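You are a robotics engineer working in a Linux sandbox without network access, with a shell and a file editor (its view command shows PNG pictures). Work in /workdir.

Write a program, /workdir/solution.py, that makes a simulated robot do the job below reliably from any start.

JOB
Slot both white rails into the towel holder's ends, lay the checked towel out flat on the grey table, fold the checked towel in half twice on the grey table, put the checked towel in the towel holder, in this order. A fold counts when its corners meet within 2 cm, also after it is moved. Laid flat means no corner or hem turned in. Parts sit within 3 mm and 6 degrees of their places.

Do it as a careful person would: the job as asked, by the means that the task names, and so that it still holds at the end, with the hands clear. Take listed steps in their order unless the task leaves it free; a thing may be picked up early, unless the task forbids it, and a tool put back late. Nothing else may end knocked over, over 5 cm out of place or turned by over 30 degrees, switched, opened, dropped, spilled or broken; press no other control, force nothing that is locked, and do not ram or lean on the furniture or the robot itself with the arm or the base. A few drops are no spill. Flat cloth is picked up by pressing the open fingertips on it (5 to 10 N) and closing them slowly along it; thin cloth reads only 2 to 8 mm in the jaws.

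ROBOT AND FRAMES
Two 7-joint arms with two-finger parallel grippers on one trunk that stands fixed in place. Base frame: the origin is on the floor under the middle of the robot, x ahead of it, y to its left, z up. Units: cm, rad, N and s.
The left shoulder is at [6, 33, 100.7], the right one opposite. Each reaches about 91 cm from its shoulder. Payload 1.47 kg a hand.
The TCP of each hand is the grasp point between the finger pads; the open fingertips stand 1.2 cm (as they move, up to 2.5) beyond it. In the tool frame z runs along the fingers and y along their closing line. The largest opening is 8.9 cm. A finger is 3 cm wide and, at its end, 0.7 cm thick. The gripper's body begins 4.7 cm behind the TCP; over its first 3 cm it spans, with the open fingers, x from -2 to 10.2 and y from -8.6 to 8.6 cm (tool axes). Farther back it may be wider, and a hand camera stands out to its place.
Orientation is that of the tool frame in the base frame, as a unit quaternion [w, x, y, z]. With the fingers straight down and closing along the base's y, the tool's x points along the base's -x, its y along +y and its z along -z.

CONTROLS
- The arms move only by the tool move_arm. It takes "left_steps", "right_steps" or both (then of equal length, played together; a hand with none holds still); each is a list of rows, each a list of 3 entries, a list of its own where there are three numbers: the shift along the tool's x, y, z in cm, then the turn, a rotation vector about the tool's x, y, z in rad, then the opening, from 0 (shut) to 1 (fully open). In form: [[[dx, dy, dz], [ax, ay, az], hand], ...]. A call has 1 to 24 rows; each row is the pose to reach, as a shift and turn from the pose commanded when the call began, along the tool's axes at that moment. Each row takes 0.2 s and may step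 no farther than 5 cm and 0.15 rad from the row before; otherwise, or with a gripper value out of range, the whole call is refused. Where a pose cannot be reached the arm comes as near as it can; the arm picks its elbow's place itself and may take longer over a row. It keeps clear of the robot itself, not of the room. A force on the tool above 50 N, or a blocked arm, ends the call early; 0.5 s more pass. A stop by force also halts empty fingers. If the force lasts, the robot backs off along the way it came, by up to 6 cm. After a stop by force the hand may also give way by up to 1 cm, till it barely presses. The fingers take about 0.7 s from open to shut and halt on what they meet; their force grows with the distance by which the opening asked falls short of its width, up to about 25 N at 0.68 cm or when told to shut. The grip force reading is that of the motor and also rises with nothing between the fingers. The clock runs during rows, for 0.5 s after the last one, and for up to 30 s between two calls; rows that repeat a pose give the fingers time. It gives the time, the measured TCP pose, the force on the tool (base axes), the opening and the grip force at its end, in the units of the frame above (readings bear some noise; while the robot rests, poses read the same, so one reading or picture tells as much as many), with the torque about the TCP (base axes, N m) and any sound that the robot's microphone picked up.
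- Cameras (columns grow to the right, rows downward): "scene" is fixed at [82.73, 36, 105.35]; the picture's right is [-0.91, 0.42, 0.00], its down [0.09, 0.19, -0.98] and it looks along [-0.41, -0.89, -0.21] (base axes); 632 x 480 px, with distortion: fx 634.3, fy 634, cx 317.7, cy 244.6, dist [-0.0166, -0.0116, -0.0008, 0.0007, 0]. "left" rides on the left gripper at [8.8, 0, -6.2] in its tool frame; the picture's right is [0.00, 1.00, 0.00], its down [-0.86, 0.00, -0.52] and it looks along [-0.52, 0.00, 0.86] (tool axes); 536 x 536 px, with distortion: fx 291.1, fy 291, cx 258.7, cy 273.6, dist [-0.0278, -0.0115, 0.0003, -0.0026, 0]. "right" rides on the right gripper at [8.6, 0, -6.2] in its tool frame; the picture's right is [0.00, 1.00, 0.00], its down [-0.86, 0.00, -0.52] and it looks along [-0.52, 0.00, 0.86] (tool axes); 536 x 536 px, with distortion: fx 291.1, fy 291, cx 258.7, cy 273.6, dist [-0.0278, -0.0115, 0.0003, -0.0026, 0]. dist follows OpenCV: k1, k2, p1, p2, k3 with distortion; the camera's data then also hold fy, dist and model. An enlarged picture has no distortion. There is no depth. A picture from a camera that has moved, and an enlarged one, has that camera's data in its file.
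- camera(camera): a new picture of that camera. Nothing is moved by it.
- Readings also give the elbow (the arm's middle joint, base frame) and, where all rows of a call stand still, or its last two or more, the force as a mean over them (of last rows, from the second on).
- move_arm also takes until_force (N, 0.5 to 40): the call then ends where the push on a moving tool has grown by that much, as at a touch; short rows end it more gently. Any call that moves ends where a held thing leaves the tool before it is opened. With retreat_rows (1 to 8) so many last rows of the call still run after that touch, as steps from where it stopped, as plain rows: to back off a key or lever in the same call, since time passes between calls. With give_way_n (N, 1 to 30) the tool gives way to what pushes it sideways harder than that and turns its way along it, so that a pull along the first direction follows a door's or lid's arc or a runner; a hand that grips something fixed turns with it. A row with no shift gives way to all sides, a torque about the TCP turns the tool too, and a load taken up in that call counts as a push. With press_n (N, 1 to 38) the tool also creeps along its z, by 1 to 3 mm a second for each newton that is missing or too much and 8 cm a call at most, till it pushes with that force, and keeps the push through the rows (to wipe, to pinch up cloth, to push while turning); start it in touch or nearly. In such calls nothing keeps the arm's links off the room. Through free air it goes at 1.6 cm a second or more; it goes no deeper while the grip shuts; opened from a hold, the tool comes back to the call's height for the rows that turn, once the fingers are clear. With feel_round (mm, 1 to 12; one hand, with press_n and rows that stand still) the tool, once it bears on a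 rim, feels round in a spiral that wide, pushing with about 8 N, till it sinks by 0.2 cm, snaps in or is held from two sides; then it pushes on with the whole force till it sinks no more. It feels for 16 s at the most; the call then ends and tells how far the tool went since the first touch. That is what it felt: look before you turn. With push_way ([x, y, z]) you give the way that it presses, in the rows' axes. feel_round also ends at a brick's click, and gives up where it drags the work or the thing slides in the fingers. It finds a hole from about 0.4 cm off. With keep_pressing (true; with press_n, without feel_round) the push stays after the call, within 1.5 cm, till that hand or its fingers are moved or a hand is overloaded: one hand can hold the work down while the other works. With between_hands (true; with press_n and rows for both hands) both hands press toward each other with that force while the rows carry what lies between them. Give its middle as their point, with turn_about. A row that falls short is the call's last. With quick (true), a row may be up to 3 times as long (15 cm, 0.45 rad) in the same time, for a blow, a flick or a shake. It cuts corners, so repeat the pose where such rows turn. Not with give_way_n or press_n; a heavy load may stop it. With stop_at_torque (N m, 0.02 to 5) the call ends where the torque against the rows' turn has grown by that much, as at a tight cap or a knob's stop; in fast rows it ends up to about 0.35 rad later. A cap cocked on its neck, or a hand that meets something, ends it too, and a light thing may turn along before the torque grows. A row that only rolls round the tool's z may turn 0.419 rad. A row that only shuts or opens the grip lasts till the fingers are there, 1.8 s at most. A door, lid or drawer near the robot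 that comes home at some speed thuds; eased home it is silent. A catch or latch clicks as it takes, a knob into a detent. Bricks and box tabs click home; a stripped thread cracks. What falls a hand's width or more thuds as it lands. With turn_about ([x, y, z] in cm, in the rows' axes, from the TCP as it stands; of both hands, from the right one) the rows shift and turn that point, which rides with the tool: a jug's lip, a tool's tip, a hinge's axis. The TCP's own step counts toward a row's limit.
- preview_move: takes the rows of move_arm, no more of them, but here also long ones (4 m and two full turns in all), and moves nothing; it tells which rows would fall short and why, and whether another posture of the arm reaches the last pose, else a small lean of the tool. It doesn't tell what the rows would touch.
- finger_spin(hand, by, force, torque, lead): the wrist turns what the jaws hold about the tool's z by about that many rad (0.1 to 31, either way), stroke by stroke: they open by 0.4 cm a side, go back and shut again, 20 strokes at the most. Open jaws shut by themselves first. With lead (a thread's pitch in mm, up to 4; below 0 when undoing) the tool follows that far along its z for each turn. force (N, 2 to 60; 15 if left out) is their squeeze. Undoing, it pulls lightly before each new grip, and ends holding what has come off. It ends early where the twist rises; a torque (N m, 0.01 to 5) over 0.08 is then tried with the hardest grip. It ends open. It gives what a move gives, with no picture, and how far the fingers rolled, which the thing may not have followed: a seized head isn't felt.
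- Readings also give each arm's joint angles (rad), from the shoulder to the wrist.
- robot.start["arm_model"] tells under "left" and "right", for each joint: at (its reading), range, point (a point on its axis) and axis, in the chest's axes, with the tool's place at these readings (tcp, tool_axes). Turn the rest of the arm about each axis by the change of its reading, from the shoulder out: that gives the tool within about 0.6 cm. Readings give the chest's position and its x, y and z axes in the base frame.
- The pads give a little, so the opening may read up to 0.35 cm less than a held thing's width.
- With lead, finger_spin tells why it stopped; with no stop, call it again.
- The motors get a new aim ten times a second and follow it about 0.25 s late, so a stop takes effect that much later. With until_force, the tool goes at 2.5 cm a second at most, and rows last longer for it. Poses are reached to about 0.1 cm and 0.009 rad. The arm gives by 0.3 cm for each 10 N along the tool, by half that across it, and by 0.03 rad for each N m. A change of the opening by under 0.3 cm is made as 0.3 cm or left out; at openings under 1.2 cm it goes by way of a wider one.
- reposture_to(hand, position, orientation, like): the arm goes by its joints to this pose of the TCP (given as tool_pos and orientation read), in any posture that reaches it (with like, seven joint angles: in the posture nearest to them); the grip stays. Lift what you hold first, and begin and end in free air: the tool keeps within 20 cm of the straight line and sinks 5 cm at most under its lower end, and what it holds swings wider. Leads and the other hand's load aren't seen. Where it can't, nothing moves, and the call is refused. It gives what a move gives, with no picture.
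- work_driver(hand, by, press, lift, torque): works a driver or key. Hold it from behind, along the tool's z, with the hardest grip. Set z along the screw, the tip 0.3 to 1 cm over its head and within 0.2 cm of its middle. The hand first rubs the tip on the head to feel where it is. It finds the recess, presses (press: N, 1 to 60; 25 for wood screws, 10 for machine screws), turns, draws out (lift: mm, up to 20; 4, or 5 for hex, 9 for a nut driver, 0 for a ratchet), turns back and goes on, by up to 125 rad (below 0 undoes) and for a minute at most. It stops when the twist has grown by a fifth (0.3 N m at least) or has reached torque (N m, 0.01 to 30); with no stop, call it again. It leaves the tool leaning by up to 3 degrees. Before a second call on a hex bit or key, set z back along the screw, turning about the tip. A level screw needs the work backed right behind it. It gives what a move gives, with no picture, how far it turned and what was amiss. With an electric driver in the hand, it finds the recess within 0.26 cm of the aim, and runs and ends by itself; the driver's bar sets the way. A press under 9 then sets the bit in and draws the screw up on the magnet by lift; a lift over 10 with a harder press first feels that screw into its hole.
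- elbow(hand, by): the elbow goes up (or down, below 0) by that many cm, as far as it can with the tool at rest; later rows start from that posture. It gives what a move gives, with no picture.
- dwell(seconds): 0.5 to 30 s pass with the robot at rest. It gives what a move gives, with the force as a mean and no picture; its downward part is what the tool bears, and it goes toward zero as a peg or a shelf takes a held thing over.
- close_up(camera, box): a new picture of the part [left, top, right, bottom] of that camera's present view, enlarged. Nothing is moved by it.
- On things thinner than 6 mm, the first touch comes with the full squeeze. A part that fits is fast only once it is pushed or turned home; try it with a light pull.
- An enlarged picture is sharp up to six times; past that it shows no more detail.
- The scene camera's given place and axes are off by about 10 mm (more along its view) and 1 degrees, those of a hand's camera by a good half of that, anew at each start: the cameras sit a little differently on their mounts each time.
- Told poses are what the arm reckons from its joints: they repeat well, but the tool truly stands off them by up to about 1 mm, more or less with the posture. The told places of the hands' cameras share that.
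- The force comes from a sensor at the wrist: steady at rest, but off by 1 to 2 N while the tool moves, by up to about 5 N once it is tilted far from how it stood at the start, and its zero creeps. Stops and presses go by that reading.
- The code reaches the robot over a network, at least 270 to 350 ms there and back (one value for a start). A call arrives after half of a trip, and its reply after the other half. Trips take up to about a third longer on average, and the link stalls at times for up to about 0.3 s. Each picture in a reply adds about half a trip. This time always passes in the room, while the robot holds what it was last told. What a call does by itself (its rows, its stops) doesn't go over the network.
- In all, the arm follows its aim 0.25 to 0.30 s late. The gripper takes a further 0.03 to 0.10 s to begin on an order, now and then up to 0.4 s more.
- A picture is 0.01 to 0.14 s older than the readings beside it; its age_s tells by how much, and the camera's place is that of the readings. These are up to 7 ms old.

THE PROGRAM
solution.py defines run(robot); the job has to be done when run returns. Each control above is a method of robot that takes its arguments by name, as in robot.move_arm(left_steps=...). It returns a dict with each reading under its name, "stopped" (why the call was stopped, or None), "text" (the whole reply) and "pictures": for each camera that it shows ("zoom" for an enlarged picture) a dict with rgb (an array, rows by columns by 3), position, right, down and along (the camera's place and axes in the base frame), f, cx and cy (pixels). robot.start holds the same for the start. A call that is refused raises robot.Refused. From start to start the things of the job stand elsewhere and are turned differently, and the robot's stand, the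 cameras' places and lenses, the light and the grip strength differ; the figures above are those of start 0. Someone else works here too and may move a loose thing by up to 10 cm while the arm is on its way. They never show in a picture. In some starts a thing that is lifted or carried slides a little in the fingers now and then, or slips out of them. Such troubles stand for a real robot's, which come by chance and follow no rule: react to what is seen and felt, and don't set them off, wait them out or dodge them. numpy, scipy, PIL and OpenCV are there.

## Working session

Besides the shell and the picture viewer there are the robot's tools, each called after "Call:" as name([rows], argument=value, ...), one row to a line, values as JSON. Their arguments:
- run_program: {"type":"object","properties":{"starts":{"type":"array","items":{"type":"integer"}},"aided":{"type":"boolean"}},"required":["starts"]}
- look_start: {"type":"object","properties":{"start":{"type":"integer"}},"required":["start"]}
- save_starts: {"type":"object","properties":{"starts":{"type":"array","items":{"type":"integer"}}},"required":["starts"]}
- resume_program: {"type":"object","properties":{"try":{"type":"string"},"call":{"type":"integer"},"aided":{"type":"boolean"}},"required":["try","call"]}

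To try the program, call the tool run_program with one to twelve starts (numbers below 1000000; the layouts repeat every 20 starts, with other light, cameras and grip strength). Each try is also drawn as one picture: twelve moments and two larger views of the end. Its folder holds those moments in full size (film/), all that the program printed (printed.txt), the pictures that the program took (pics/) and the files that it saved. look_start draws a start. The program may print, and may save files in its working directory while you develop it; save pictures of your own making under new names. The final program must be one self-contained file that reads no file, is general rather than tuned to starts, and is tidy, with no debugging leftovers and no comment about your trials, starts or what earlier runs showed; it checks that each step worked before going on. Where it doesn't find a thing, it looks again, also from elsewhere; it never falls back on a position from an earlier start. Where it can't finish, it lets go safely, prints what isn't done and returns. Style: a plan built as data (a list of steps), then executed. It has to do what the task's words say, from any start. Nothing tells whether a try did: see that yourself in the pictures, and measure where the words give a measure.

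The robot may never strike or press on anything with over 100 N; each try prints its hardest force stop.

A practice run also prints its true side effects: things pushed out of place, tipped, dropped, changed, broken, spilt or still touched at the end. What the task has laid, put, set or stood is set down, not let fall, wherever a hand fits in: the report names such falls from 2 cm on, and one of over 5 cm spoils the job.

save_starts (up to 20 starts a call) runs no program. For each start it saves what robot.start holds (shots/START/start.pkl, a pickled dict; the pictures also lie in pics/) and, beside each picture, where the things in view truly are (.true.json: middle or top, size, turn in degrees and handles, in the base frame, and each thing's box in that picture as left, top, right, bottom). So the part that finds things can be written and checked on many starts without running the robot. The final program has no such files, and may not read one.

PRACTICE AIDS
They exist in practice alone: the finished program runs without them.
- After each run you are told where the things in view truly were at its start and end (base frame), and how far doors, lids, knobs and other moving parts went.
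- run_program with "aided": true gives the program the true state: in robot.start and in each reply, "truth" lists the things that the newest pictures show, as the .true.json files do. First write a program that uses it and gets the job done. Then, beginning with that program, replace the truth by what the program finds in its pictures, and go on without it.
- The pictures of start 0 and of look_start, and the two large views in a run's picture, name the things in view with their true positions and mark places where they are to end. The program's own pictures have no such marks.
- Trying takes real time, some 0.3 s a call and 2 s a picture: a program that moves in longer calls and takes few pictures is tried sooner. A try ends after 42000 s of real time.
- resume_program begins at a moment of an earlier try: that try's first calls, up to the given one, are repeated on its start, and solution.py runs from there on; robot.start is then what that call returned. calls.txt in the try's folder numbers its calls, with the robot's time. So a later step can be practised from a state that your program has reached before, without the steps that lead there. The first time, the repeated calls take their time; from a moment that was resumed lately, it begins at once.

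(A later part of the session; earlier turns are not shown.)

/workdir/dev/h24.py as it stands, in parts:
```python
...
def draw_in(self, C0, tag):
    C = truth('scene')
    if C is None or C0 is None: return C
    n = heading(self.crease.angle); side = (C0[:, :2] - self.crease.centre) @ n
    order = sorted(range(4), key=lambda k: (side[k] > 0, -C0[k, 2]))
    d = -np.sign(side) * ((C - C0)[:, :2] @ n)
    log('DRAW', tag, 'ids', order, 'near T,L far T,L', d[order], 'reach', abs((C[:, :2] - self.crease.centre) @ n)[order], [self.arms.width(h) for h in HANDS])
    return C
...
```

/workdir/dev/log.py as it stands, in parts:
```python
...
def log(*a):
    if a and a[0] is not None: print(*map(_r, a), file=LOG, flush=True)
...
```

```bash
cd /workdir; python3 dev/c4.py 082 | cut -c1-230; python3 dev/fl.py 082 | cut -c1-420
```

```text
082_start260 half: 0-3 [ 0.1 -0.7] 1-2 [ 0.1 -0.5] z [0.2 0.3 0.1 0.1] x [-17.1  16.5  17.  -16.4] ('0.53', '33.95', '23.88')
     260 pinch  ['0.51'] 'right
     260 pinch  ['0.72'] 'left'
082_start260 see that the second fo ids [1 2 3 0] along [ 0.1 -0.8 -1.2  0.1] across [-2.7 -0.1 -0.3 -1.2] z [0.1 0.1 0.3 0.9] max 2.8 sides [23.5 17.5 23.3 16.8] ('1.11', '23.82', '17.62')
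082_start262 half: 0-3 [ 0.  -0.4] 1-2 [ 0.  -0.2] z [0.5 0.7 0.1 0.2] x [-16.9  16.6  16.8 -16.5] ('0.38', '33.81', '23.89')
     262 pinch  ['0.27'] 'right
082_start262 half: 0-3 [ 0.1 -0.4] 1-2 [ 0.  -0.2] z [0.5 0.6 0.1 0.2] x [-16.7  16.5  16.7 -16.3] ('1.03', '33.3', '24.63')
082_start265 half: 0-3 [-0.2  0.6] 1-2 [0.2 0.4] z [0.1 0.1 0.2 1. ] x [ 17.1 -16.6 -16.9  16.5] ('0.48', '34.13', '23.83')
     265 pinch  ['0.29'] 'right
082_start265 half: 0-3 [-0.2  0.5] 1-2 [0.2 0.4] z [0.1 0.1 0.2 1. ] x [ 17.  -16.5 -16.9  16.5] ('1.26', '33.49', '24.65')
082_start266 half: 0-3 [-0.1 -0.4] 1-2 [ 0.1 -0.2] z [0.3 0.2 0.1 0.1] x [-16.9  16.6  16.7 -16.5] ('0.39', '33.91', '23.93')
     266 pinch  ['0.51'] 'right
     266 pinch  ['1.25'] 'left'
     266 pinch  ['0.45'] 'left'
082_start266 see that the second fo ids [1 2 3 0] along [-0.1 -0.7  0.   0.4] across [-2.6 -0.  -2.4 -2.2] z [0.1 0.2 0.4 0.6] max 2.7 sides [23.4 18.2 23.4 16.5] ('1.21', '23.98', '18.42')
082_start267 half: 0-3 [-0.3 -0.9] 1-2 [ 0.4 -0.5] z [0.6 0.1 0.1 0.1] x [-17.1  16.5  17.  -16.3] ('0.84', '34.29', '23.94')
     267 pinch  ['0.37'] 'right
     267 pinch  ['0.65'] 'left'
082_start267 see that the second fo ids [2 1 3 0] along [-0.4  0.7 -0.8 -0.4] across [ 0.2 -2.1  0.2 -0.1] z [0.1 0.3 0.5 1.1] max 2.8 sides [23.1 16.8 23.9 17.1] ('0.71', '24.25', '17.24')
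082_start267 slide the folded towel ids [2 1 3 0] along [-0.4  0.6 -0.9 -0.6] across [ 0.2 -2.1  0.3 -0.3] z [0.1 0.3 0.5 1.2] max 2.8 sides [23.9 17.2 23.2 16.8] ('0.78', '24.2', '17.35')
     267 scoop  ['0.88'] 
082_start267 see that it lies folde ids [2 1 3 0] along [-0.6  0.5 -1.1 -1. ] across [-0.1 -2.5  0.1 -0.5] z [0.9 1.2 1.3 1.9] max 3.0 sides [23.3 18.1 23.5 16.4] ('0.87', '25.17', '18.26')
082_start272 half: 0-3 [-0.1  0.2] 1-2 [-0.   0.6] z [0.1 0.6 0.8 0.4] x [ 16.7 -16.3 -16.9  16.5] ('0.65', '33.97', '23.88')
     272 pinch  ['0.53'] 'right
     272 pinch  ['0.68'] 'left'
082_start272 see that the second fo ids [3 0 1 2] along [ 0.4 -0.6 -0.7 -0.6] across [-3.  -0.2 -0.5 -0.4] z [0.1 0.2 0.9 1.1] max 3.0 sides [23.  16.9 23.1 17.1] ('0.65', '23.79', '17.45')
082_start272 slide the folded towel ids [3 0 1 2] along [ 0.4 -0.7 -0.7 -0.6] across [-2.7 -0.2 -0.5 -0.3] z [0.1 0.2 0.9 1.1] max 2.8 sides [23.1 16.9 23.2 17. ] ('0.58', '23.72', '17.46')
     272 scoop  ['1.32'] 
082_start272 see that the second fo ids [3 0 1 2] along [ 0.5 -0.6 -0.7 -0.6] across [-2.6 -0.1 -0.4 -0.2] z [0.1 0.2 0.9 1.1] max 2.9 sides [22.4 17.  22.5 16.9] ('0.82', '23.37', '17.44')
     272 scoop  ['1.32'] 
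082_start272 see that the second fo ids [3 0 1 2] along [ 0.4 -0.6 -0.6 -0.5] across [-2.6 -0.1 -0.3 -0.2] z [0.1 0.2 0.9 1.1] max 2.8 sides [22.3 16.8 22.2 17. ] ('0.94', '23.18', '17.36')
     272 scoop  ['0.64'] 
082_start272 see that it lies folde ids [0 3 1 2] along [-2.3 -0.6 -2.3 -1.9] across [-0.4 -2.5 -0.4 -0.5] z [0.9 0.9 1.7 1.9] max 2.9 sides [23.  16.7 24.2 17.3] ('0.8', '25.01', '17.98')
082_start273 half: 0-3 [0. 0.] 1-2 [-0.1 -0.4] z [0.1 0.1 0.6 0.3] x [-16.7  16.6  16.9 -16.7] ('0.49', '34.14', '23.9')
     273 pinch  ['0.58'] 'right
     273 pinch  ['0.79'] 'left'
082_start273 see that the second fo ids [2 0 1 3] along [ 0.3 -0.6 -0.3 -0.2] across [-1.2  0.  -0.  -0.8] z [0.1 0.6 0.6 0.8] max 1.6 sides [23.5 17.6 22.9 16.6] ('0.73', '23.83', '17.74')
082_start260 292.1 [32/35 o0.7 z3.4 w33/31] RELAY (0.33,0.24) [47/42 o0.91 z2.8 w33/34] sm [48/47 o1.0 z0.7 w33/33] => pinch its middl 397.8
082_start261 354.2 [33/38 o0.73 z2.3 w30/30] RELAY (0.24,0.65) [45/45 o0.95 z2.1 w31/33] BACK [43/43 o0.9 z2.9 w32/33] sm [47/47 o1.0 z0.6 w32/33] BACK [37/36 o0.77 z4.3 w32/33] sm [47/47 o1.0 z0.6 w32/33] RELAY (0.2,0.2) !Slipped [28/37 o0.31 z4.6 w20/12]
082_start262 268.6 [34/33 o0.68 z3.9 w33/31] RELAY (0.15,0.3) !Missed( [34/33 o0.64 z3.8 w33/31] RELAY (0.23,0.23) [45/44 o0.94 z2.7 w31/33] BACK [43/42 o0.9 z2.9 w33/33] sm [47/47 o1.0 z1.0 w33/33] => pinch its middl 443.1
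082_start263 358.1 [36/37 o0.76 z4.3 w32/26] RELAY (0.24,0.24) [47/44 o0.93 z2.2 w31/32] sm [47/47 o0.99 z1.2 w31/32] sm [47/47 o0.99 z1.2 w31/32] BACK [36/36 o0.76 z2.2 w32/32] sm [47/47 o1.0 z1.2 w32/32] RELAY BACK !Missed( [40/40 o0.85 z3.0 w32/32] RELAY (0.24,0.52) [46/46 o0.98 z1.2 w32/32] sm [47/48 o1.0 z1.2 w32/32] sm [47/48 o1.0 z1.2 w32/32] BACK [35/36 o0.75 z2.6 w32/32] sm [47/48 o1.0 z1.2 w32/32] RELAY BAC
082_start265 445.4 [34/30 o0.57 z3.2 w29/34] RELAY (0.21,0.36) [43/42 o0.93 z1.7 w33/33] sm [47/47 o1.0 z1.0 w33/33] => pinch its middl 553.6
082_start266 317.7 [39/38 o0.8 z3.4 w33/29] RELAY (0.38,0.38) [47/46 o0.98 z1.1 w33/33] sm [47/47 o1.0 z0.8 w33/33] => pinch its middl 417.6
082_start267 283.9 [33/33 o0.66 z3.7 w33/30] RELAY (0.2,0.71) [38/37 o0.79 z3.0 w33/33] sm [47/48 o1.0 z0.8 w33/33] => pinch its middl 388.8
082_start268 477.2 [33/33 o0.66 z3.3 w28/33] RELAY (0.44,0.48) [44/39 o0.9 z2.2 w33/32] sm
082_start272 477.1 [30/33 o0.66 z4.4 w28/33] RELAY (0.24,0.4) [46/45 o0.97 z1.3 w33/33] sm [47/47 o1.0 z0.8 w33/33] => pinch its middl 586.6
082_start273 492.5 [33/33 o0.63 z3.7 w30/33] RELAY (0.25,0.25) [40/38 o0.83 z2.1 w32/33] sm [47/47 o1.0 z1.5 w32/33] => pinch its middl 600.0
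```

```bash
cd /workdir; for d in runs/082*; do grep -q VARIANT $d/log.txt && { echo $d; grep -E "^(VARIANT|DRAW)" $d/log.txt | sed 's/near T,L far T,L//; s/DRAW //' | cut -c1-150; }; done
```

```text
runs/082_start260
VARIANT 0
right 0 ids [1, 2, 0, 3]  [ 0.01  0.1   0.04 -0.  ] reach [16.8  17.2  16.72 16.05] [4.77, 0.51]
lifted ids [1, 2, 0, 3]  [0.32 0.32 0.23 0.19] reach [16.5  16.98 16.53 15.86] [4.77, 0.51]
left 5.0 ids [1, 2, 0, 3]  [0.74 0.79 0.27 0.18] reach [15.76 16.19 16.26 15.68] [4.95, 0.51]
left 3.8 ids [1, 2, 0, 3]  [1.4  1.4  0.78 0.82] reach [15.1  15.58 15.75 15.04] [3.72, 0.51]
left 2.7 ids [1, 2, 0, 3]  [1.92 1.97 1.47 1.51] reach [14.58 15.02 15.06 14.35] [2.67, 0.51]
left shut ids [1, 2, 0, 3]  [3.05 2.18 2.03 1.66] reach [13.44 14.8  14.5  14.21] [0.72, 0.51]
runs/082_start262
VARIANT 2
right 1.4 ids [1, 2, 0, 3]  [ 0.01  0.01 -0.12 -0.07] reach [16.59 16.81 16.95 16.53] [4.83, 1.25]
right shut ids [1, 2, 0, 3]  [ 0.04  0.04 -0.1  -0.04] reach [16.56 16.78 16.92 16.5 ] [4.83, 0.27]
lifted ids [1, 2, 0, 3]  [ 0.07  0.07 -0.02 -0.04] reach [16.53 16.75 16.84 16.51] [4.83, 0.27]
runs/082_start265
VARIANT 2
right 1.4 ids [3, 0, 2, 1]  [-0.01 -0.01  0.01  0.01] reach [16.52 17.   17.01 16.54] [4.81, 1.2]
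right shut ids [3, 0, 2, 1]  [-0.04 -0.04  0.04  0.04] reach [16.56 17.04 16.97 16.51] [4.81, 0.29]
lifted ids [3, 0, 2, 1]  [-0.03 -0.03  0.06  0.11] reach [16.54 17.02 16.95 16.44] [4.81, 0.29]
runs/082_start266
VARIANT 0
right 0 ids [1, 2, 0, 3]  [0.05 0.01 0.08 0.04] reach [16.85 17.07 16.45 16.08] [4.83, 0.51]
lifted ids [1, 2, 0, 3]  [0.23 0.23 0.24 0.24] reach [16.67 16.85 16.3  15.89] [4.83, 0.51]
left 5.0 ids [1, 2, 0, 3]  [0.92 0.92 0.27 0.27] reach [15.76 15.93 16.02 15.62] [4.77, 0.51]
left 3.8 ids [1, 2, 0, 3]  [1.48 1.48 0.82 0.82] reach [15.19 15.36 15.47 15.07] [3.65, 0.51]
left 2.7 ids [1, 2, 0, 3]  [2.19 2.19 1.51 1.51] reach [14.49 14.66 14.79 14.38] [2.43, 0.51]
left shut ids [1, 2, 0, 3]  [2.62 2.53 2.29 2.29] reach [14.05 14.31 14.   13.6 ] [1.25, 0.51]
undone ids [1, 2, 0, 3]  [1.06 1.06 0.68 0.68] reach [15.62 15.79 15.62 15.21] [4.8, 0.51]
left 3.6 ids [1, 2, 0, 3]  [1.71 1.71 1.   1.  ] reach [14.97 15.14 15.29 14.89] [3.55, 0.51]
left 2.4 ids [1, 2, 0, 3]  [2.36 2.36 1.69 1.69] reach [14.31 14.49 14.6  14.2 ] [2.24, 0.51]
left 1.3 ids [1, 2, 0, 3]  [2.93 2.84 2.2  2.2 ] reach [13.74 14.01 14.1  13.69] [1.28, 0.51]
left 0 ids [1, 2, 0, 3]  [3.42 2.97 2.52 2.52] reach [13.26 13.88 13.77 13.37] [0.45, 0.51]
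runs/082_start267
VARIANT 1
right 0 ids [1, 2, 0, 3]  [0.02 0.02 0.01 0.01] reach [16.17 16.7  17.4  16.5 ] [4.79, 0.37]
lifted ids [1, 2, 0, 3]  [0.27 0.23 0.26 0.18] reach [15.93 16.49 17.15 16.33] [4.79, 0.37]
left 3.6 ids [1, 2, 0, 3]  [0.57 0.57 0.36 0.36] reach [15.35 15.92 16.79 15.97] [3.64, 0.37]
left 2.4 ids [1, 2, 0, 3]  [1.19 1.1  1.04 0.81] reach [14.73 15.39 16.11 15.52] [2.45, 0.37]
left 1.3 ids [1, 2, 0, 3]  [1.99 1.81 1.36 1.  ] reach [13.94 14.69 15.79 15.34] [1.39, 0.37]
left 0 ids [1, 2, 0, 3]  [2.61 2.29 1.91 1.45] reach [13.32 14.2  15.24 14.89] [0.65, 0.37]
runs/082_start272
VARIANT 0
right 0 ids [3, 0, 2, 1]  [-0.02 -0.02  0.06  0.06] reach [16.51 16.69 16.82 16.23] [4.84, 0.53]
lifted ids [3, 0, 2, 1]  [0.11 0.16 0.11 0.16] reach [16.38 16.52 16.76 16.14] [4.84, 0.53]
left 5.0 ids [3, 0, 2, 1]  [0.99 0.95 0.18 0.09] reach [15.39 15.57 16.59 16.05] [5.08, 0.53]
left 3.8 ids [3, 0, 2, 1]  [1.58 1.53 0.8  0.71] reach [14.81 14.99 15.96 15.43] [3.85, 0.53]
left 2.7 ids [3, 0, 2, 1]  [1.94 1.89 1.42 1.33] reach [14.44 14.62 15.34 14.81] [2.73, 0.53]
left shut ids [3, 0, 2, 1]  [3.02 2.16 1.91 1.69] reach [13.37 14.35 14.86 14.45] [0.68, 0.53]
runs/082_start273
VARIANT 1
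right 0 ids [2, 1, 3, 0]  [ 0.1   0.01 -0.02 -0.01] reach [16.87 16.57 16.74 16.73] [4.82, 0.58]
lifted ids [2, 1, 3, 0]  [0.23 0.24 0.12 0.13] reach [16.74 16.34 16.6  16.59] [4.82, 0.58]
left 3.6 ids [2, 1, 3, 0]  [0.74 0.63 0.39 0.39] reach [16.   15.71 16.21 16.2 ] [3.6, 0.58]
left 2.4 ids [2, 1, 3, 0]  [1.37 1.27 1.16 1.15] reach [15.36 15.06 15.44 15.44] [2.38, 0.58]
left 1.3 ids [2, 1, 3, 0]  [1.8  1.69 1.64 1.54] reach [14.94 14.65 14.96 15.05] [1.33, 0.58]
left 0 ids [2, 1, 3, 0]  [1.9  1.8  2.31 1.92] reach [14.84 14.54 14.29 14.68] [0.79, 0.58]
```

```bash
cd /workdir; cat > dev/c5.py <<'EOF'
"""T-L offsets through fold 2: hanging (z), hover, laid; near(bottom) / far(top)"""
import sys,glob,re,ast,numpy as np
np.set_printoptions(precision=1,suppress=True,linewidth=200)
for d in sorted(sum([glob.glob(f'/workdir/runs/{a}*') for a in sys.argv[1:]],[])):
    L=open(d+'/log.txt').read().splitlines()
    for i,l in enumerate(L):
        if not l.startswith('STEP fold it in half again'): continue
        seg=[]
        for m in L[i+1:]:
            if m.startswith('STEP'): break
            seg.append(m)
        land=[m for m in seg if m.startswith('landing')]
        if not land: continue
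        a=np.radians(float(land[0].split()[-2])); n=np.array([np.cos(a),np.sin(a),0]); u=np.array([-n[1],n[0],0])
        T=[np.array(ast.literal_eval(t[t.index('[['):t.index(']]')+2])) for t in seg if 'TRUTH' in t]
        pre=[np.array(ast.literal_eval(t[t.index('[['):t.index(']]')+2])) for t in L[:i] if 'TRUTH' in t][-1]
        side=pre@np.array([1,0,0]); cr=[m for m in L[:i] if m.startswith('crease')][-1]; ca=np.radians(float(cr.split()[-3])); side=pre[:,:2]@[np.cos(ca),np.sin(ca)]
        o=sorted(range(4),key=lambda k:(side[k]>0,-pre[k,2]))
        W=[re.findall(r'\]\), (\d\.\d+)',m) for m in seg if 'moved' in m]
        print(d[-12:],land[0][8:],'pinch %.1f %.1f'%(abs(side[o[0]])-abs(side[o[1]]),abs(side[o[2]])-abs(side[o[3]])),W[:3])
        for C,tag in zip(T,('hang','hover','laid')):
            C=C[o]; print('    ',tag.ljust(6),'z',C[:,2],'ahead',C@n,'along',C@u)
EOF
python3 dev/c5.py 082 081 078
```

```text
078_start221 [ 56.   -17.59] 0.0 1.4 pinch -0.5 0.5 [['0.59', '0.45'], ['0.45', '0.38'], ['0.45', '0.38']]
     hang   z [4.1 3.4 3.8 3.5] ahead [-0.3 -0.2  0.7 -0.3] along [ 0.6  0.4 -0.9  0. ]
     hover  z [5.1 4.8 6.7 5.1] ahead [-0.7 -0.2  0.9  0. ] along [-0.2  0.1  0.5 -0.5]
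     laid   z [2.3 2.1 3.9 2.4] ahead [-0.7 -0.2  1.   0. ] along [-0.1  0.1  0.5 -0.5]
078_start227 [56.   -3.27] -8.0 1.4 pinch -0.2 0.1 [['0.23', '0.53'], ['0.23', '0.49'], ['0.23', '0.49']]
     hang   z [4.  0.1 4.  0.3] ahead [ 4.  -7.9  6.  -2.1] along [ 2.8  3.9  1.6 -8.2]
     hover  z [5.3 0.1 6.9 0.2] ahead [ 1.7 -7.3  2.6  2.9] along [ 8.1 -7.5  9.3 -9.9]
     laid   z [2.4 0.1 4.  0.2] ahead [ 1.7 -8.4  2.3  4.3] along [ 8.3 -7.8  9.2 -9.7]
078_start228 [59.    8.58] -8.0 1.4 pinch -0.3 0.3 [['0.52', '0.52'], ['0.43', '0.49'], ['0.43', '0.49']]
     hang   z [4.  3.8 3.9 3.8] ahead [-0.2  0.1  0.2 -0.1] along [ 0.3  0.2 -0.6 -0.1]
     hover  z [4.7 4.9 6.8 5. ] ahead [-0.2 -0.1  0.4 -0. ] along [-0.1  0.3  0.6 -0.6]
     laid   z [2.  2.2 4.  2.3] ahead [-0.3 -0.1  0.4 -0. ] along [-0.1  0.2  0.5 -0.6]
078_start230 [56.   -9.43] 0.0 1.4 pinch -6.3 2.3 [['0.28', '0.28'], ['0.28', '0.28'], ['0.28']]
     hang   z [8.9 2.  4.5 5.6] ahead [-1.2 -1.4  2.1  0.4] along [ 3.2 -2.3 -0.5 -0.3]
     hover  z [9.3 3.9 7.7 7.7] ahead [-1.7  0.6  1.   0.1] along [ 1.9 -3.   1.8 -0.8]
078_start231 [ 55.   -13.72] 0.0 1.4 pinch -0.7 0.8 [['0.25', '0.45'], ['0.25', '0.4'], ['0.25']]
     hang   z [4.6 0.2 4.  0.1] ahead [ 3.1 -7.6  5.8 -1.3] along [ 3.2  2.   2.4 -7.4]
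     hover  z [5.7 0.1 6.9 0.1] ahead [ 1.8 -6.5  2.6  2.1] along [ 6.6 -9.5  7.8 -4.8]
078_start235 [56.   -4.63] -8.0 1.4 pinch 0.2 -0.2 [['0.72', '0.53'], ['0.6', '0.48'], ['0.6', '0.48']]
     hang   z [3.9 3.4 4.1 3.5] ahead [-0.4 -0.2  0.8 -0.2] along [ 0.9  0.2 -1.1 -0. ]
     hover  z [4.7 4.8 6.9 5.1] ahead [-1.  -0.2  1.2  0.1] along [ 0.2 -0.1  0.4 -0.5]
     laid   z [2.1 2.3 4.3 2.5] ahead [-1.  -0.2  1.2 -0. ] along [ 0.2 -0.1  0.4 -0.5]
081_start243 [56.   -9.81] 0.0 1.4 pinch -0.5 0.5 [['0.59', '0.59'], ['0.43', '0.4'], ['0.43', '0.4']]
     hang   z [4.  3.2 3.6 3.3] ahead [-0.3  0.   0.4  0. ] along [ 0.7  0.2 -0.9  0. ]
     hover  z [2.1 2.1 3.8 2.3] ahead [-0.5 -0.1  0.8 -0.1] along [-0.1  0.1  0.4 -0.4]
     laid   z [0.1 0.3 0.6 0.5] ahead [-0.7  0.2  0.   0.5] along [ 0.1  0.1  0.3 -0.5]
081_start244 [56.   -2.64] -8.0 1.4 pinch -0.4 -0.3 [['1.29', '0.56'], ['1.12', '0.48'], ['1.12', '0.48']]
     hang   z [5.1 0.1 3.8 0.2] ahead [ 3.  -6.5  2.5  1. ] along [ 4.4  1.   3.8 -9.1]
     hover  z [3.6 0.1 3.1 0.2] ahead [ 0.4 -6.7  1.1  5.3] along [  8.6  -5.9   7.5 -10.4]
     laid   z [0.1 0.1 0.2 0.1] ahead [-2.4 -3.6 -0.6  6.5] along [  8.4  -4.2   7.6 -11.7]
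081_start247 [56.  -3.2] -8.0 1.4 pinch -0.5 0.0 [['0.53', '0.53'], ['0.44', '0.48'], ['0.44', '0.48']]
     hang   z [4.3 3.4 4.  3.6] ahead [-0.2 -0.   0.4 -0.1] along [ 1.1  0.2 -1.1 -0.1]
     hover  z [3.3 2.8 4.9 3.6] ahead [-1.7 -0.1  1.5  0.1] along [-0.   0.2  0.1 -0.3]
     laid   z [0.1 0.1 1.1 0.3] ahead [-0.6  0.5 -0.3  0.4] along [ 0.4  0.2 -0.  -0.5]
081_start250 [56.   -9.99] 0.0 1.4 pinch -1.0 0.4 [['0.52', '0.44'], ['0.48', '0.4'], ['0.48', '0.4']]
     hang   z [4.8 3.5 3.9 3.6] ahead [-0.2 -0.2  0.4  0. ] along [ 0.7  0.4 -0.8 -0.3]
     hover  z [3.8 3.7 5.  3.9] ahead [-1.2 -0.1  0.9  0.4] along [-0.2  0.4  0.  -0.1]
     laid   z [0.1 0.1 0.7 0.4] ahead [-1.   0.5  0.1  0.5] along [ 0.4  0.1 -0.3 -0.3]
082_start260 [ 56.   -10.37] 0.0 1.4 pinch -1.4 0.3 [['0.39', '0.51'], ['0.39', '0.45'], ['0.39', '0.45']]
     hang   z [6.1 3.6 4.8 4.1] ahead [-0.2 -0.5  0.8 -0.2] along [ 1.3 -0.1 -0.8 -0.4]
     hover  z [4.1 2.3 5.2 3.6] ahead [-1.9  0.   1.5  0.5] along [-0.1 -0.3  1.  -0.5]
     laid   z [0.1 0.1 0.8 0.3] ahead [-1.6  1.  -0.2  0.8] along [ 0.5 -0.4  0.6 -0.8]
082_start266 [57.   -8.89] 0.0 1.4 pinch -0.6 0.4 [['0.45', '0.51'], ['0.38', '0.48'], ['0.38', '0.48']]
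     hang   z [5.9 3.8 6.  6. ] ahead [-0.4 -0.8  1.   0.1] along [ 1.4  0.9 -1.2 -1.1]
     hover  z [4.  2.3 6.4 5.7] ahead [-2.  -1.4  1.7  1.6] along [-0.6 -0.6  1.   0.2]
     laid   z [0.1 0.2 0.6 0.4] ahead [-0.8  1.8 -0.4 -0.7] along [ 0.  -0.6  0.6  0.1]
082_start267 [56.   -2.99] -8.0 1.4 pinch -0.8 0.4 [['0.51', '0.37'], ['0.37', '0.37'], ['0.37', '0.37']]
     hang   z [5.8 3.8 4.3 3.8] ahead [ 0.2 -0.5  0.4 -0.1] along [ 0.7  0.3 -0.6 -0.4]
     hover  z [4.4 2.6 5.  3.5] ahead [-1.1 -0.4  1.1  0.3] along [ 0.4 -0.3  0.3 -0.4]
     laid   z [0.3 0.1 1.1 0.5] ahead [-1.7  0.6  0.2  0.7] along [ 1.  -0.1 -0.2 -0.5]
082_start272 [59.    1.66] -4.0 1.4 pinch -1.0 0.4 [['0.4', '0.53'], ['0.4', '0.48'], ['0.4', '0.48']]
     hang   z [6.6 4.2 4.4 4.2] ahead [-1.1  0.   0.9  0.3] along [ 2.2 -0.2 -1.  -1.1]
     hover  z [4.4 2.5 4.8 4.1] ahead [-1.9 -0.2  1.5  0.6] along [ 0.2 -0.4  0.5 -0.3]
     laid   z [0.1 0.2 1.1 0.9] ahead [-1.9  0.8  0.6  0.5] along [ 0.8 -0.2 -0.3 -0.4]
082_start273 [ 58.   -24.41] 4.0 1.4 pinch 0.3 -0.4 [['0.47', '0.58'], ['0.4', '0.36'], ['0.4', '0.36']]
     hang   z [4.  3.6 4.4 3.6] ahead [ 0.3 -0.3  0.  -0.1] along [ 1.2  0.2 -0.8 -0.6]
     hover  z [2.2 2.3 4.1 2.5] ahead [-1.2 -0.3  0.8  0.7] along [ 0.3 -0.2  0.3 -0.4]
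     laid   z [0.1 0.6 0.8 0.7] ahead [-0.7  0.4 -0.4  0.6] along [ 0.4 -0.1  0.  -0.4]
```

```bash
cd /workdir; for s in 264 274 268 265 272 273; do echo == $s; grep -E "^(STEP take|taut|flaps|tail|grip|pinch|TROUBLE|   TRUTH)" runs/082_start$s/log.txt | sed -n '1,/STEP lay it down/p' | grep -v "^STEP take the hands" | sed 's/array//g' | awk '/TRUTH/{next} {print}' | cut -c1-170 | head -42; done
```

```text
== 264
STEP take the towel by a corner 124.5
grip left 2.06 [56.35  0.71] 1.93 2.49
pinch [['left', ([56.54,  0.58, 74.12]), 0.32, 7.0, ([ 0.  , -0.01])]]
STEP take the opposite corner 152.5
tail [ 43.88 -15.59] 1.34 33.93
grip right 3.01 [ 45.13 -10.79] 3.21 3.14
pinch [['right', ([ 45.27, -10.54,  74.4 ]), 0.24, 8.9, ([0., 0.])]]
STEP take it by a hem 188.1
taut 51.53 [ 1.2 -3.5  0. ] [-1.3  3.8 -0.4]
flaps [[([-1.4, -7.2]), 0.38], [([-4.5,  4.2]), 2.21]]
grip right 4.77 [37.51 -3.09] 2.82 2.17
pinch [['right', ([37.61, -3.08, 74.47]), 0.0, 6.5, ([-0.  ,  0.01])]]
flaps [[([-0.4, -5.8]), 0.36], [([-3.8,  5.1]), 2.12]]
grip right 7.18 [37.17  2.06] 3.85 3.14
pinch [['right', ([37.31,  2.19, 74.22]), 0.24, 8.4, ([0.  , 0.01])]]
taut 22.7 [ 0.6 -4.  -0.3] [-0.6  4.4 -0.5]
TROUBLE Trouble('the corners in hand do not end one hem')
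STEP take the towel by a corner 293.9
grip left 1.13 [31.9  -3.33] 3.06 0.76
pinch [['left', ([31.91, -3.51, 74.18]), 0.24, 6.3, ([ 0., -0.])]]
STEP take the opposite corner 321.1
tail [ 47.75 -11.58] 2.83 29.5
grip right 5.99 [45.51 -6.79] 3.32 3.14
pinch [['right', ([45.57, -6.64, 74.21]), 0.2, 7.9, ([0.01, 0.01])]]
STEP take it by a hem 357.2
taut 51.72 [ 0.6 -2.7  0.4] [-0.7  3.  -0.6]
flaps [[([ 2.4, -6.6]), 0.21], [([-2.7,  8.9]), 1.68], [([-3.2,  6.7]), 2.94]]
grip right 3.64 [38.52  1.5 ] 2.96 2.06
pinch [['right', ([38.72,  1.46, 74.17]), 0.0, 6.3, ([ 0.01, -0.  ])]]
flaps [[([ 3.3, -4.8]), 0.23], [([-1.7,  8.6]), 1.32]]
grip right 5.39 [38.14  5.87] 3.88 3.14
pinch [['right', ([38.43,  5.94, 74.13]), 0.24, 6.9, ([0.01, 0.01])]]
taut 22.15 [ 1.3 -4.5  0. ] [-1.   4.  -0.1]
TROUBLE Trouble('the corners in hand do not end one hem')
STEP take the towel by a corner 459.0
grip left 0.88 [32.38 -0.94] 2.58 0.76
pinch [['left', ([32.5 , -1.07, 74.12]), 0.24, 9.0, ([ 0., -0.])]]
STEP take the opposite corner 480.6
tail [ 39.82 -15.39] 0.86 34.64
grip right 1.97 [ 39.93 -10.68] 3.48 3.84
pinch [['right', ([ 40.04, -10.57,  74.13]), 0.24, 6.3, ([0.01, 0.  ])]]
STEP take it by a hem 516.2
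== 274
STEP take the towel by a corner 126.9
grip left 2.02 [62.88 -0.51] 3.22 3.79
pinch [['left', ([63.06, -0.52, 74.07]), 0.4, 6.1, ([0.01, 0.  ])]]
STEP take the opposite corner 157.4
tail [34.6  -4.87] 0.91 36.03
grip right 2.14 [35.55 -0.04] 3.28 3.76
pinch [['right', ([35.7 ,  0.09, 74.23]), 0.29, 7.4, ([0., 0.])]]
STEP take it by a hem 198.4
taut 52.02 [ 0.1 -3.1 -0.2] [-0.1  3.  -0.5]
flaps [[([0.6, 9.9]), 0.29], [([ 1.5, -5.6]), 0.59]]
grip right 0.89 [44.73 15.21] 3.84 3.14
pinch [['right', ([44.83, 15.43, 74.15]), 0.29, 6.9, ([0.01, 0.  ])]]
taut 21.93 [-0.2 -4.5 -0.6] [-0.2  4.5 -0.1]
TROUBLE Trouble('the corners in hand do not end one hem')
STEP take the towel by a corner 289.1
grip left 1.36 [31.04 -0.63] 2.9 1.07
pinch [['left', ([31.07, -0.75, 74.21]), 0.23, 7.5, ([ 0., -0.])]]
STEP take the opposite corner 311.3
tail [47.04 -9.8 ] 3.28 34.71
grip right 6.73 [45.15 -4.92] 3.78 4.13
pinch [['right', ([45.24, -4.86, 74.28]), 0.36, 6.6, ([ 0.01, -0.  ])]]
STEP take it by a hem 353.4
taut 51.96 [-0.4 -2.8 -0.2] [ 0.1  2.4 -0.5]
flaps [[([-1.3, 16.4]), 0.44], [([-17.1, -16. ]), 1.21], [([ -4. , -11.1]), 1.42], [([-11.2, -15.4]), 3.07]]
grip right 1.18 [42.39 20.48] 4.15 3.14
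pinch [['right', ([42.41, 20.63, 75.41]), 0.0, 2.3, ([-0.01,  0.01])]]
flaps [[([-0.9, 16.5]), 0.52], [([ -4.1, -11.2]), 1.4]]
grip right 2.73 [43.63 17.14] 2.62 1.95
pinch [['right', ([43.81, 17.29, 74.15]), 0.29, 6.8, ([0.  , 0.01])]]
taut 23.25 [-0.5 -3.1 -0.2] [ 0.2  2.8 -0.1]
TROUBLE Trouble('the corners in hand do not end one hem')
STEP take the towel by a corner 462.0
grip left 1.57 [38.99  8.15] 4.32 2.71
pinch [['left', ([39.18,  8.14, 74.31]), 0.52, 6.9, ([0.01, 0.  ])]]
STEP take the opposite corner 487.4
tail [37.   -1.88] 1.66 32.19
grip right 3.77 [39.73  2.61] 2.87 3.63
pinch [['right', ([39.8 ,  2.64, 74.22]), 0.29, 6.4, ([ 0., -0.])]]
STEP take it by a hem 527.7
taut 51.92 [-0.2 -2.1 -0.3] [-0.2  1.9 -0.3]
flaps [[([ 1.6, -2. ]), 0.42], [([ 2.4, 13.5]), 1.03], [([-17.1, -12.7]), 4.35], [([-4.1, -7.6]), 19.47]]
grip right 2.57 [47.02 14.42] 2.61 1.95
== 268
STEP take the towel by a corner 133.6
grip left 1.77 [72.93  4.84] 3.24 3.81
pinch [['left', ([73.12,  4.71, 74.22]), 0.36, 6.7, ([0.06, 0.  ])]]
STEP take the opposite corner 164.0
tail [41.25  2.9 ] 1.05 35.91
grip right 2.21 [41.33  7.67] 3.48 4.5
pinch [['right', ([41.42,  7.89, 74.13]), 0.48, 7.2, ([0.01, 0.  ])]]
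STEP take it by a hem 203.7
taut 51.86 [-0.3 -2.8 -0.1] [ 0.4  2.8 -0.2]
flaps [[([-1.4,  8.6]), 0.35], [([ -3.2, -10.3]), 1.95]]
grip right 0.98 [52.32 15.99] 5.25 4.82
pinch [['right', ([52.31, 16.13, 74.14]), 0.0, 6.3, ([0., 0.])]]
flaps [[([-0., 10.]), 0.33], [([-2.2, -8.9]), 1.98], [([-0.8,  1.2]), 2.12]]
grip right 2.03 [55.02 20.55] 3.57 3.14
pinch [['right', ([55.23, 20.69, 74.15]), 0.28, 6.8, ([0.05, 0.03])]]
taut 21.74 [-0.7 -3.8 -0.4] [ 0.6  3.9 -0.6]
TROUBLE Trouble('the corners in hand do not end one hem')
STEP take the towel by a corner 329.5
grip left 1.17 [40.56 13.14] 3.63 2.36
pinch [['left', ([40.82, 13.11, 74.11]), 0.28, 7.3, ([ 0.01, -0.01])]]
STEP take the opposite corner 355.9
tail [45.51  1.69] 0.25 33.59
grip right 0.78 [49.96  2.41] 4.48 5.52
pinch [['right', ([50.05,  2.53, 74.19]), 0.32, 8.7, ([-0.  ,  0.01])]]
STEP take it by a hem 397.6
taut 51.9 [-0.1 -1.3 -0.4] [ 0.4  1.3 -0.4]
flaps [[([-2.9, -7.5]), 0.25], [([-0.2,  7.6]), 0.42]]
grip right 1.84 [54.14 18.35] 3.6 3.14
pinch [['right', ([54.2 , 18.59, 74.18]), 0.32, 7.3, ([-0.,  0.])]]
taut 25.22 [-0.5 -2.2 -0.4] [ 0.7  2.6 -0.3]
pinch [['left', ([63.39, 17.96, 74.18]), 0.44, 7.6, ([ 0.01, -0.01])], ['right', ([56.85, -8.03, 74.23]), 0.48, 6.6, ([0.01, 0.  ])]]
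TROUBLE Trouble('the towel could not be brought into view')
== 265
STEP take the towel by a corner 135.5
grip left 1.84 [66.38 -4.37] 1.91 2.48
pinch [['left', ([66.57, -4.54, 74.08]), 0.44, 6.8, ([ 0., -0.])]]
STEP take the opposite corner 163.9
tail [ 46.38 -17.41] 1.87 31.64
grip right 4.16 [ 50.08 -13.77] 2.63 3.14
pinch [['right', ([ 50.3 , -13.61,  74.47]), 0.73, 9.1, ([ 0., -0.])]]
tail [ 46.32 -20.51] 3.99 34.43
grip right 12.15 [ 50.41 -17.16] 1.99 2.67
pinch [['right', ([ 50.55, -17.1 ,  74.32]), 0.44, 7.4, ([ 0., -0.])]]
STEP take it by a hem 216.2
taut 50.07 [-0.3 -3.7 -0.4] [ 0.5  3.8 -0.6]
flaps [[([-4.5, -9.5]), 0.57], [([-17.3, -16.8]), 1.38], [([-7.6,  3.6]), 2.85], [([-22.8, -11.6]), 3.25]]
TROUBLE Trouble('no corner lies next to the held one')
STEP take the towel by a corner 280.6
grip left 1.65 [ 42.71 -12.4 ] 4.2 2.8
pinch [['left', ([ 42.82, -12.54,  74.12]), 0.21, 6.7, ([ 0., -0.])]]
STEP take the opposite corner 303.2
tail [ 48.67 -11.78] 1.85 25.6
grip right 4.09 [51.36 -7.36] 2.88 3.14
pinch [['right', ([51.53, -7.23, 74.34]), 0.0, 6.0, ([ 0.01, -0.  ])]]
tail [ 49.04 -13.68] 1.94 27.1
grip right 6.66 [ 53.31 -10.72] 5.04 5.15
pinch [['right', ([ 53.47, -10.66,  74.24]), 0.36, 5.9, ([0.01, 0.01])]]
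STEP take it by a hem 367.2
taut 49.63 [-0.5 -3.7 -0.7] [0.8 4.  0.2]
flaps [[([-1.2, -7.7]), 0.3], [([-23.7, -15.2]), 1.47], [([-0.6,  3. ]), 1.89], [([-22.7,  -6. ]), 2.91], [([-15.5, -15.3]), 3.74]]
grip right 4.1 [48.   -3.26] 3.48 3.14
pinch [['right', ([48.15, -3.12, 74.14]), 0.39, 6.8, ([0.01, 0.01])]]
taut 27.15 [-0.2 -3.  -0.5] [0.6 3.3 0.2]
pinch [['left', ([47.74,  8.01, 74.12]), 0.21, 6.8, ([ 0.  , -0.01])], ['right', ([ 53.88, -20.78,  74.15]), 0.36, 7.0, ([0., 0.])]]
pinch [['left', ([58.06,  5.65, 74.09]), 0.31, 8.5, ([ 0.01, -0.  ])], ['right', ([ 55.78, -23.69,  74.15]), 0.36, 7.5, ([0.01, 0.  ])]]
pinch [['right', ([ 46.1, -15.1,  74.2]), 0.29, 2.7, ([ 0.  , -0.01])]]
TROUBLE Missed('the jaws do not catch the lower layer')
TROUBLE Trouble("the towel's corners do not meet")
== 272
STEP take the towel by a corner 126.4
grip left 1.97 [68.2   4.65] 3.24 3.79
pinch [['left', ([68.47,  4.67, 74.14]), 0.24, 7.6, ([0., 0.])]]
STEP take the opposite corner 153.1
tail [39.22 -5.18] 1.82 35.56
grip right 3.75 [37.56 -0.5 ] 3.81 4.35
pinch [['right', ([37.76, -0.33, 74.37]), 0.79, 8.4, ([0.01, 0.01])]]
tail [39.1  -4.62] 2.35 35.19
grip right 7.04 [40.    0.59] 2.71 3.14
pinch [['right', ([40.11,  0.72, 74.2 ]), 0.2, 5.7, ([0.01, 0.  ])]]
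STEP take it by a hem 216.8
taut 49.14 [ 0.3 -3.8 -0.1] [-0.1  3.9 -0.3]
flaps [[([ 6.3, -6.2]), 0.47], [([-1.3,  7. ]), 3.82]]
TROUBLE Trouble('no corner lies next to the held one')
STEP take the towel by a corner 283.5
grip left 1.54 [35.76 11.72] 4.28 2.77
pinch [['left', ([35.89, 11.64, 74.34]), 0.64, 7.1, ([ 0., -0.])]]
STEP take the opposite corner 310.4
tail [47.06  0.06] 0.38 26.97
grip right 0.88 [51.41  1.31] 4.61 4.77
pinch [['right', ([51.58,  1.41, 74.13]), 0.15, 7.1, ([0.01, 0.01])]]
tail [45.69  0.52] 0.61 27.25
grip right 2.7 [48.24  4.26] 2.93 3.14
pinch [['right', ([48.35,  4.39, 74.13]), 0.0, 7.1, ([0.  , 0.01])]]
tail [46.09  0.41] 0.33 27.13
grip right 6.76 [51.31  2.54] 4.56 4.76
pinch [['right', ([51.38,  2.71, 74.14]), 0.33, 7.4, ([-0.,  0.])]]
STEP take it by a hem 403.7
taut 48.46 [-0.3 -3.7 -0.3] [ 0.2  3.8 -0.1]
flaps [[([8.9, 6.3]), 0.46], [([-12.2, -13.8]), 2.83]]
grip right 1.22 [55.92 12.  ] 3.84 3.14
pinch [['right', ([56.08, 12.2 , 74.08]), 0.2, 6.9, ([0.01, 0.01])]]
taut 28.85 [-0.4 -3.1  0. ] [1.1 3.1 0. ]
pinch [['left', ([56.6 , 16.99, 74.15]), 0.24, 6.9, ([ 0.01, -0.01])], ['right', ([ 57.06, -12.66,  74.1 ]), 0.4, 6.6, ([0., 0.])]]
pinch [['left', ([57.2 , 18.98, 74.15]), 0.24, 7.9, ([0.01, 0.  ])], ['right', ([ 56.82, -10.56,  74.17]), 0.24, 7.2, ([0.  , 0.01])]]
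pinch [['right', ([39.96, -1.64, 74.18]), 0.53, 8.2, ([0., 0.])]]
pinch [['left', ([58.28,  7.64, 74.3 ]), 0.68, 4.1, ([ 0.01, -0.  ])]]
TROUBLE Trouble('move_arm was refused: row 1 steps farther than a row can; nothing moved')
TROUBLE Trouble('move_arm was refused: row 1 steps farther than a row can; nothing moved')
== 273
STEP take the towel by a corner 125.7
grip left 1.91 [ 56.31 -19.53] 1.93 2.49
pinch [['left', ([ 56.52, -19.7 ,  74.14]), 0.5, 7.1, ([ 0.03, -0.06])]]
STEP take the opposite corner 152.9
tail [ 35.59 -29.26] 0.41 29.14
grip right 1.04 [ 36.47 -24.82] 3.33 3.9
pinch [['right', ([ 36.69, -24.83,  74.2 ]), 0.68, 6.8, ([ 0.01, -0.  ])]]
tail [ 35.38 -29.14] 0.49 29.15
grip right 2.58 [ 39.27 -26.73] 1.75 2.4
pinch [['right', ([ 39.56, -26.69,  74.17]), 0.32, 7.1, ([0.01, 0.  ])]]
STEP take it by a hem 222.9
taut 51.87 [ 0.4 -2.1  0.1] [0.4 2.1 0. ]
flaps [[([-2.6, -8.6]), 0.49], [([-0.1,  5.4]), 2.48], [([-0.5, 12.2]), 2.74], [([-18.2, -18.4]), 3.56], [([-21.7, -12.9]), 3.98]]
TROUBLE Trouble('no corner lies next to the held one')
STEP take the towel by a corner 284.9
grip left 1.29 [ 42.58 -23.89] 1.88 0.59
pinch [['left', ([ 42.81, -23.95,  74.42]), 0.0, 6.7, ([ 0.01, -0.01])]]
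grip left 4.75 [ 40.75 -25.88] 4.23 2.73
pinch [['left', ([ 40.88, -26.14,  74.38]), 0.11, 6.7, ([ 0.01, -0.01])]]
STEP take the opposite corner 342.2
TROUBLE Slipped('stopped in row 19 (left hand): the held thing left the tool; the commanded pose is now the measured one')
STEP take the towel by a corner 353.6
grip left 3.5 [ 25.2  -28.33] 2.75 0.91
pinch [['left', ([ 25.21, -28.63,  74.15]), 0.29, 6.6, ([ 0.  , -0.01])]]
STEP take the opposite corner 379.6
tail [ 33.53 -29.94] 0.36 30.75
grip right 0.84 [ 31.07 -26.32] 4.14 4.75
pinch [['right', ([ 31.17, -26.22,  74.15]), 0.25, 7.5, ([0.01, 0.  ])]]
STEP take it by a hem 415.9
taut 51.98 [ 0.7 -1.7 -0.5] [0.  1.4 0. ]
flaps [[([ 4.7, 11.4]), 0.49], [([-4.8, -8.9]), 1.04], [([-21.3, -17.9]), 1.6], [([-26.1,  -9.8]), 3.25]]
grip right 1.2 [ 45.45 -14.28] 2.41 1.49
pinch [['right', ([ 45.64, -14.27,  74.19]), 0.43, 7.1, ([ 0., -0.])]]
taut 27.62 [ 0.8 -2.5 -0.2] [0.1 2.6 0. ]
pinch [['left', ([51.2 , -7.64, 74.08]), 0.25, 8.4, ([ 0.01, -0.01])], ['right', ([ 49.76, -37.23,  74.18]), 0.25, 6.8, ([0.01, 0.  ])]]
pinch [['left', ([50.28, -8.95, 74.09]), 0.32, 5.9, ([ 0.01, -0.01])], ['right', ([ 46.46, -38.22,  74.13]), 0.29, 7.2, ([0.01, 0.01])]]
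pinch [['right', ([ 38.19, -22.33,  74.19]), 0.58, 6.7, ([0.01, 0.  ])]]
pinch [['left', ([ 57.91, -20.99,  74.46]), 0.79, 7.3, ([0.21, 0.01])]]
TROUBLE Trouble("the towel's corners do not meet")
```

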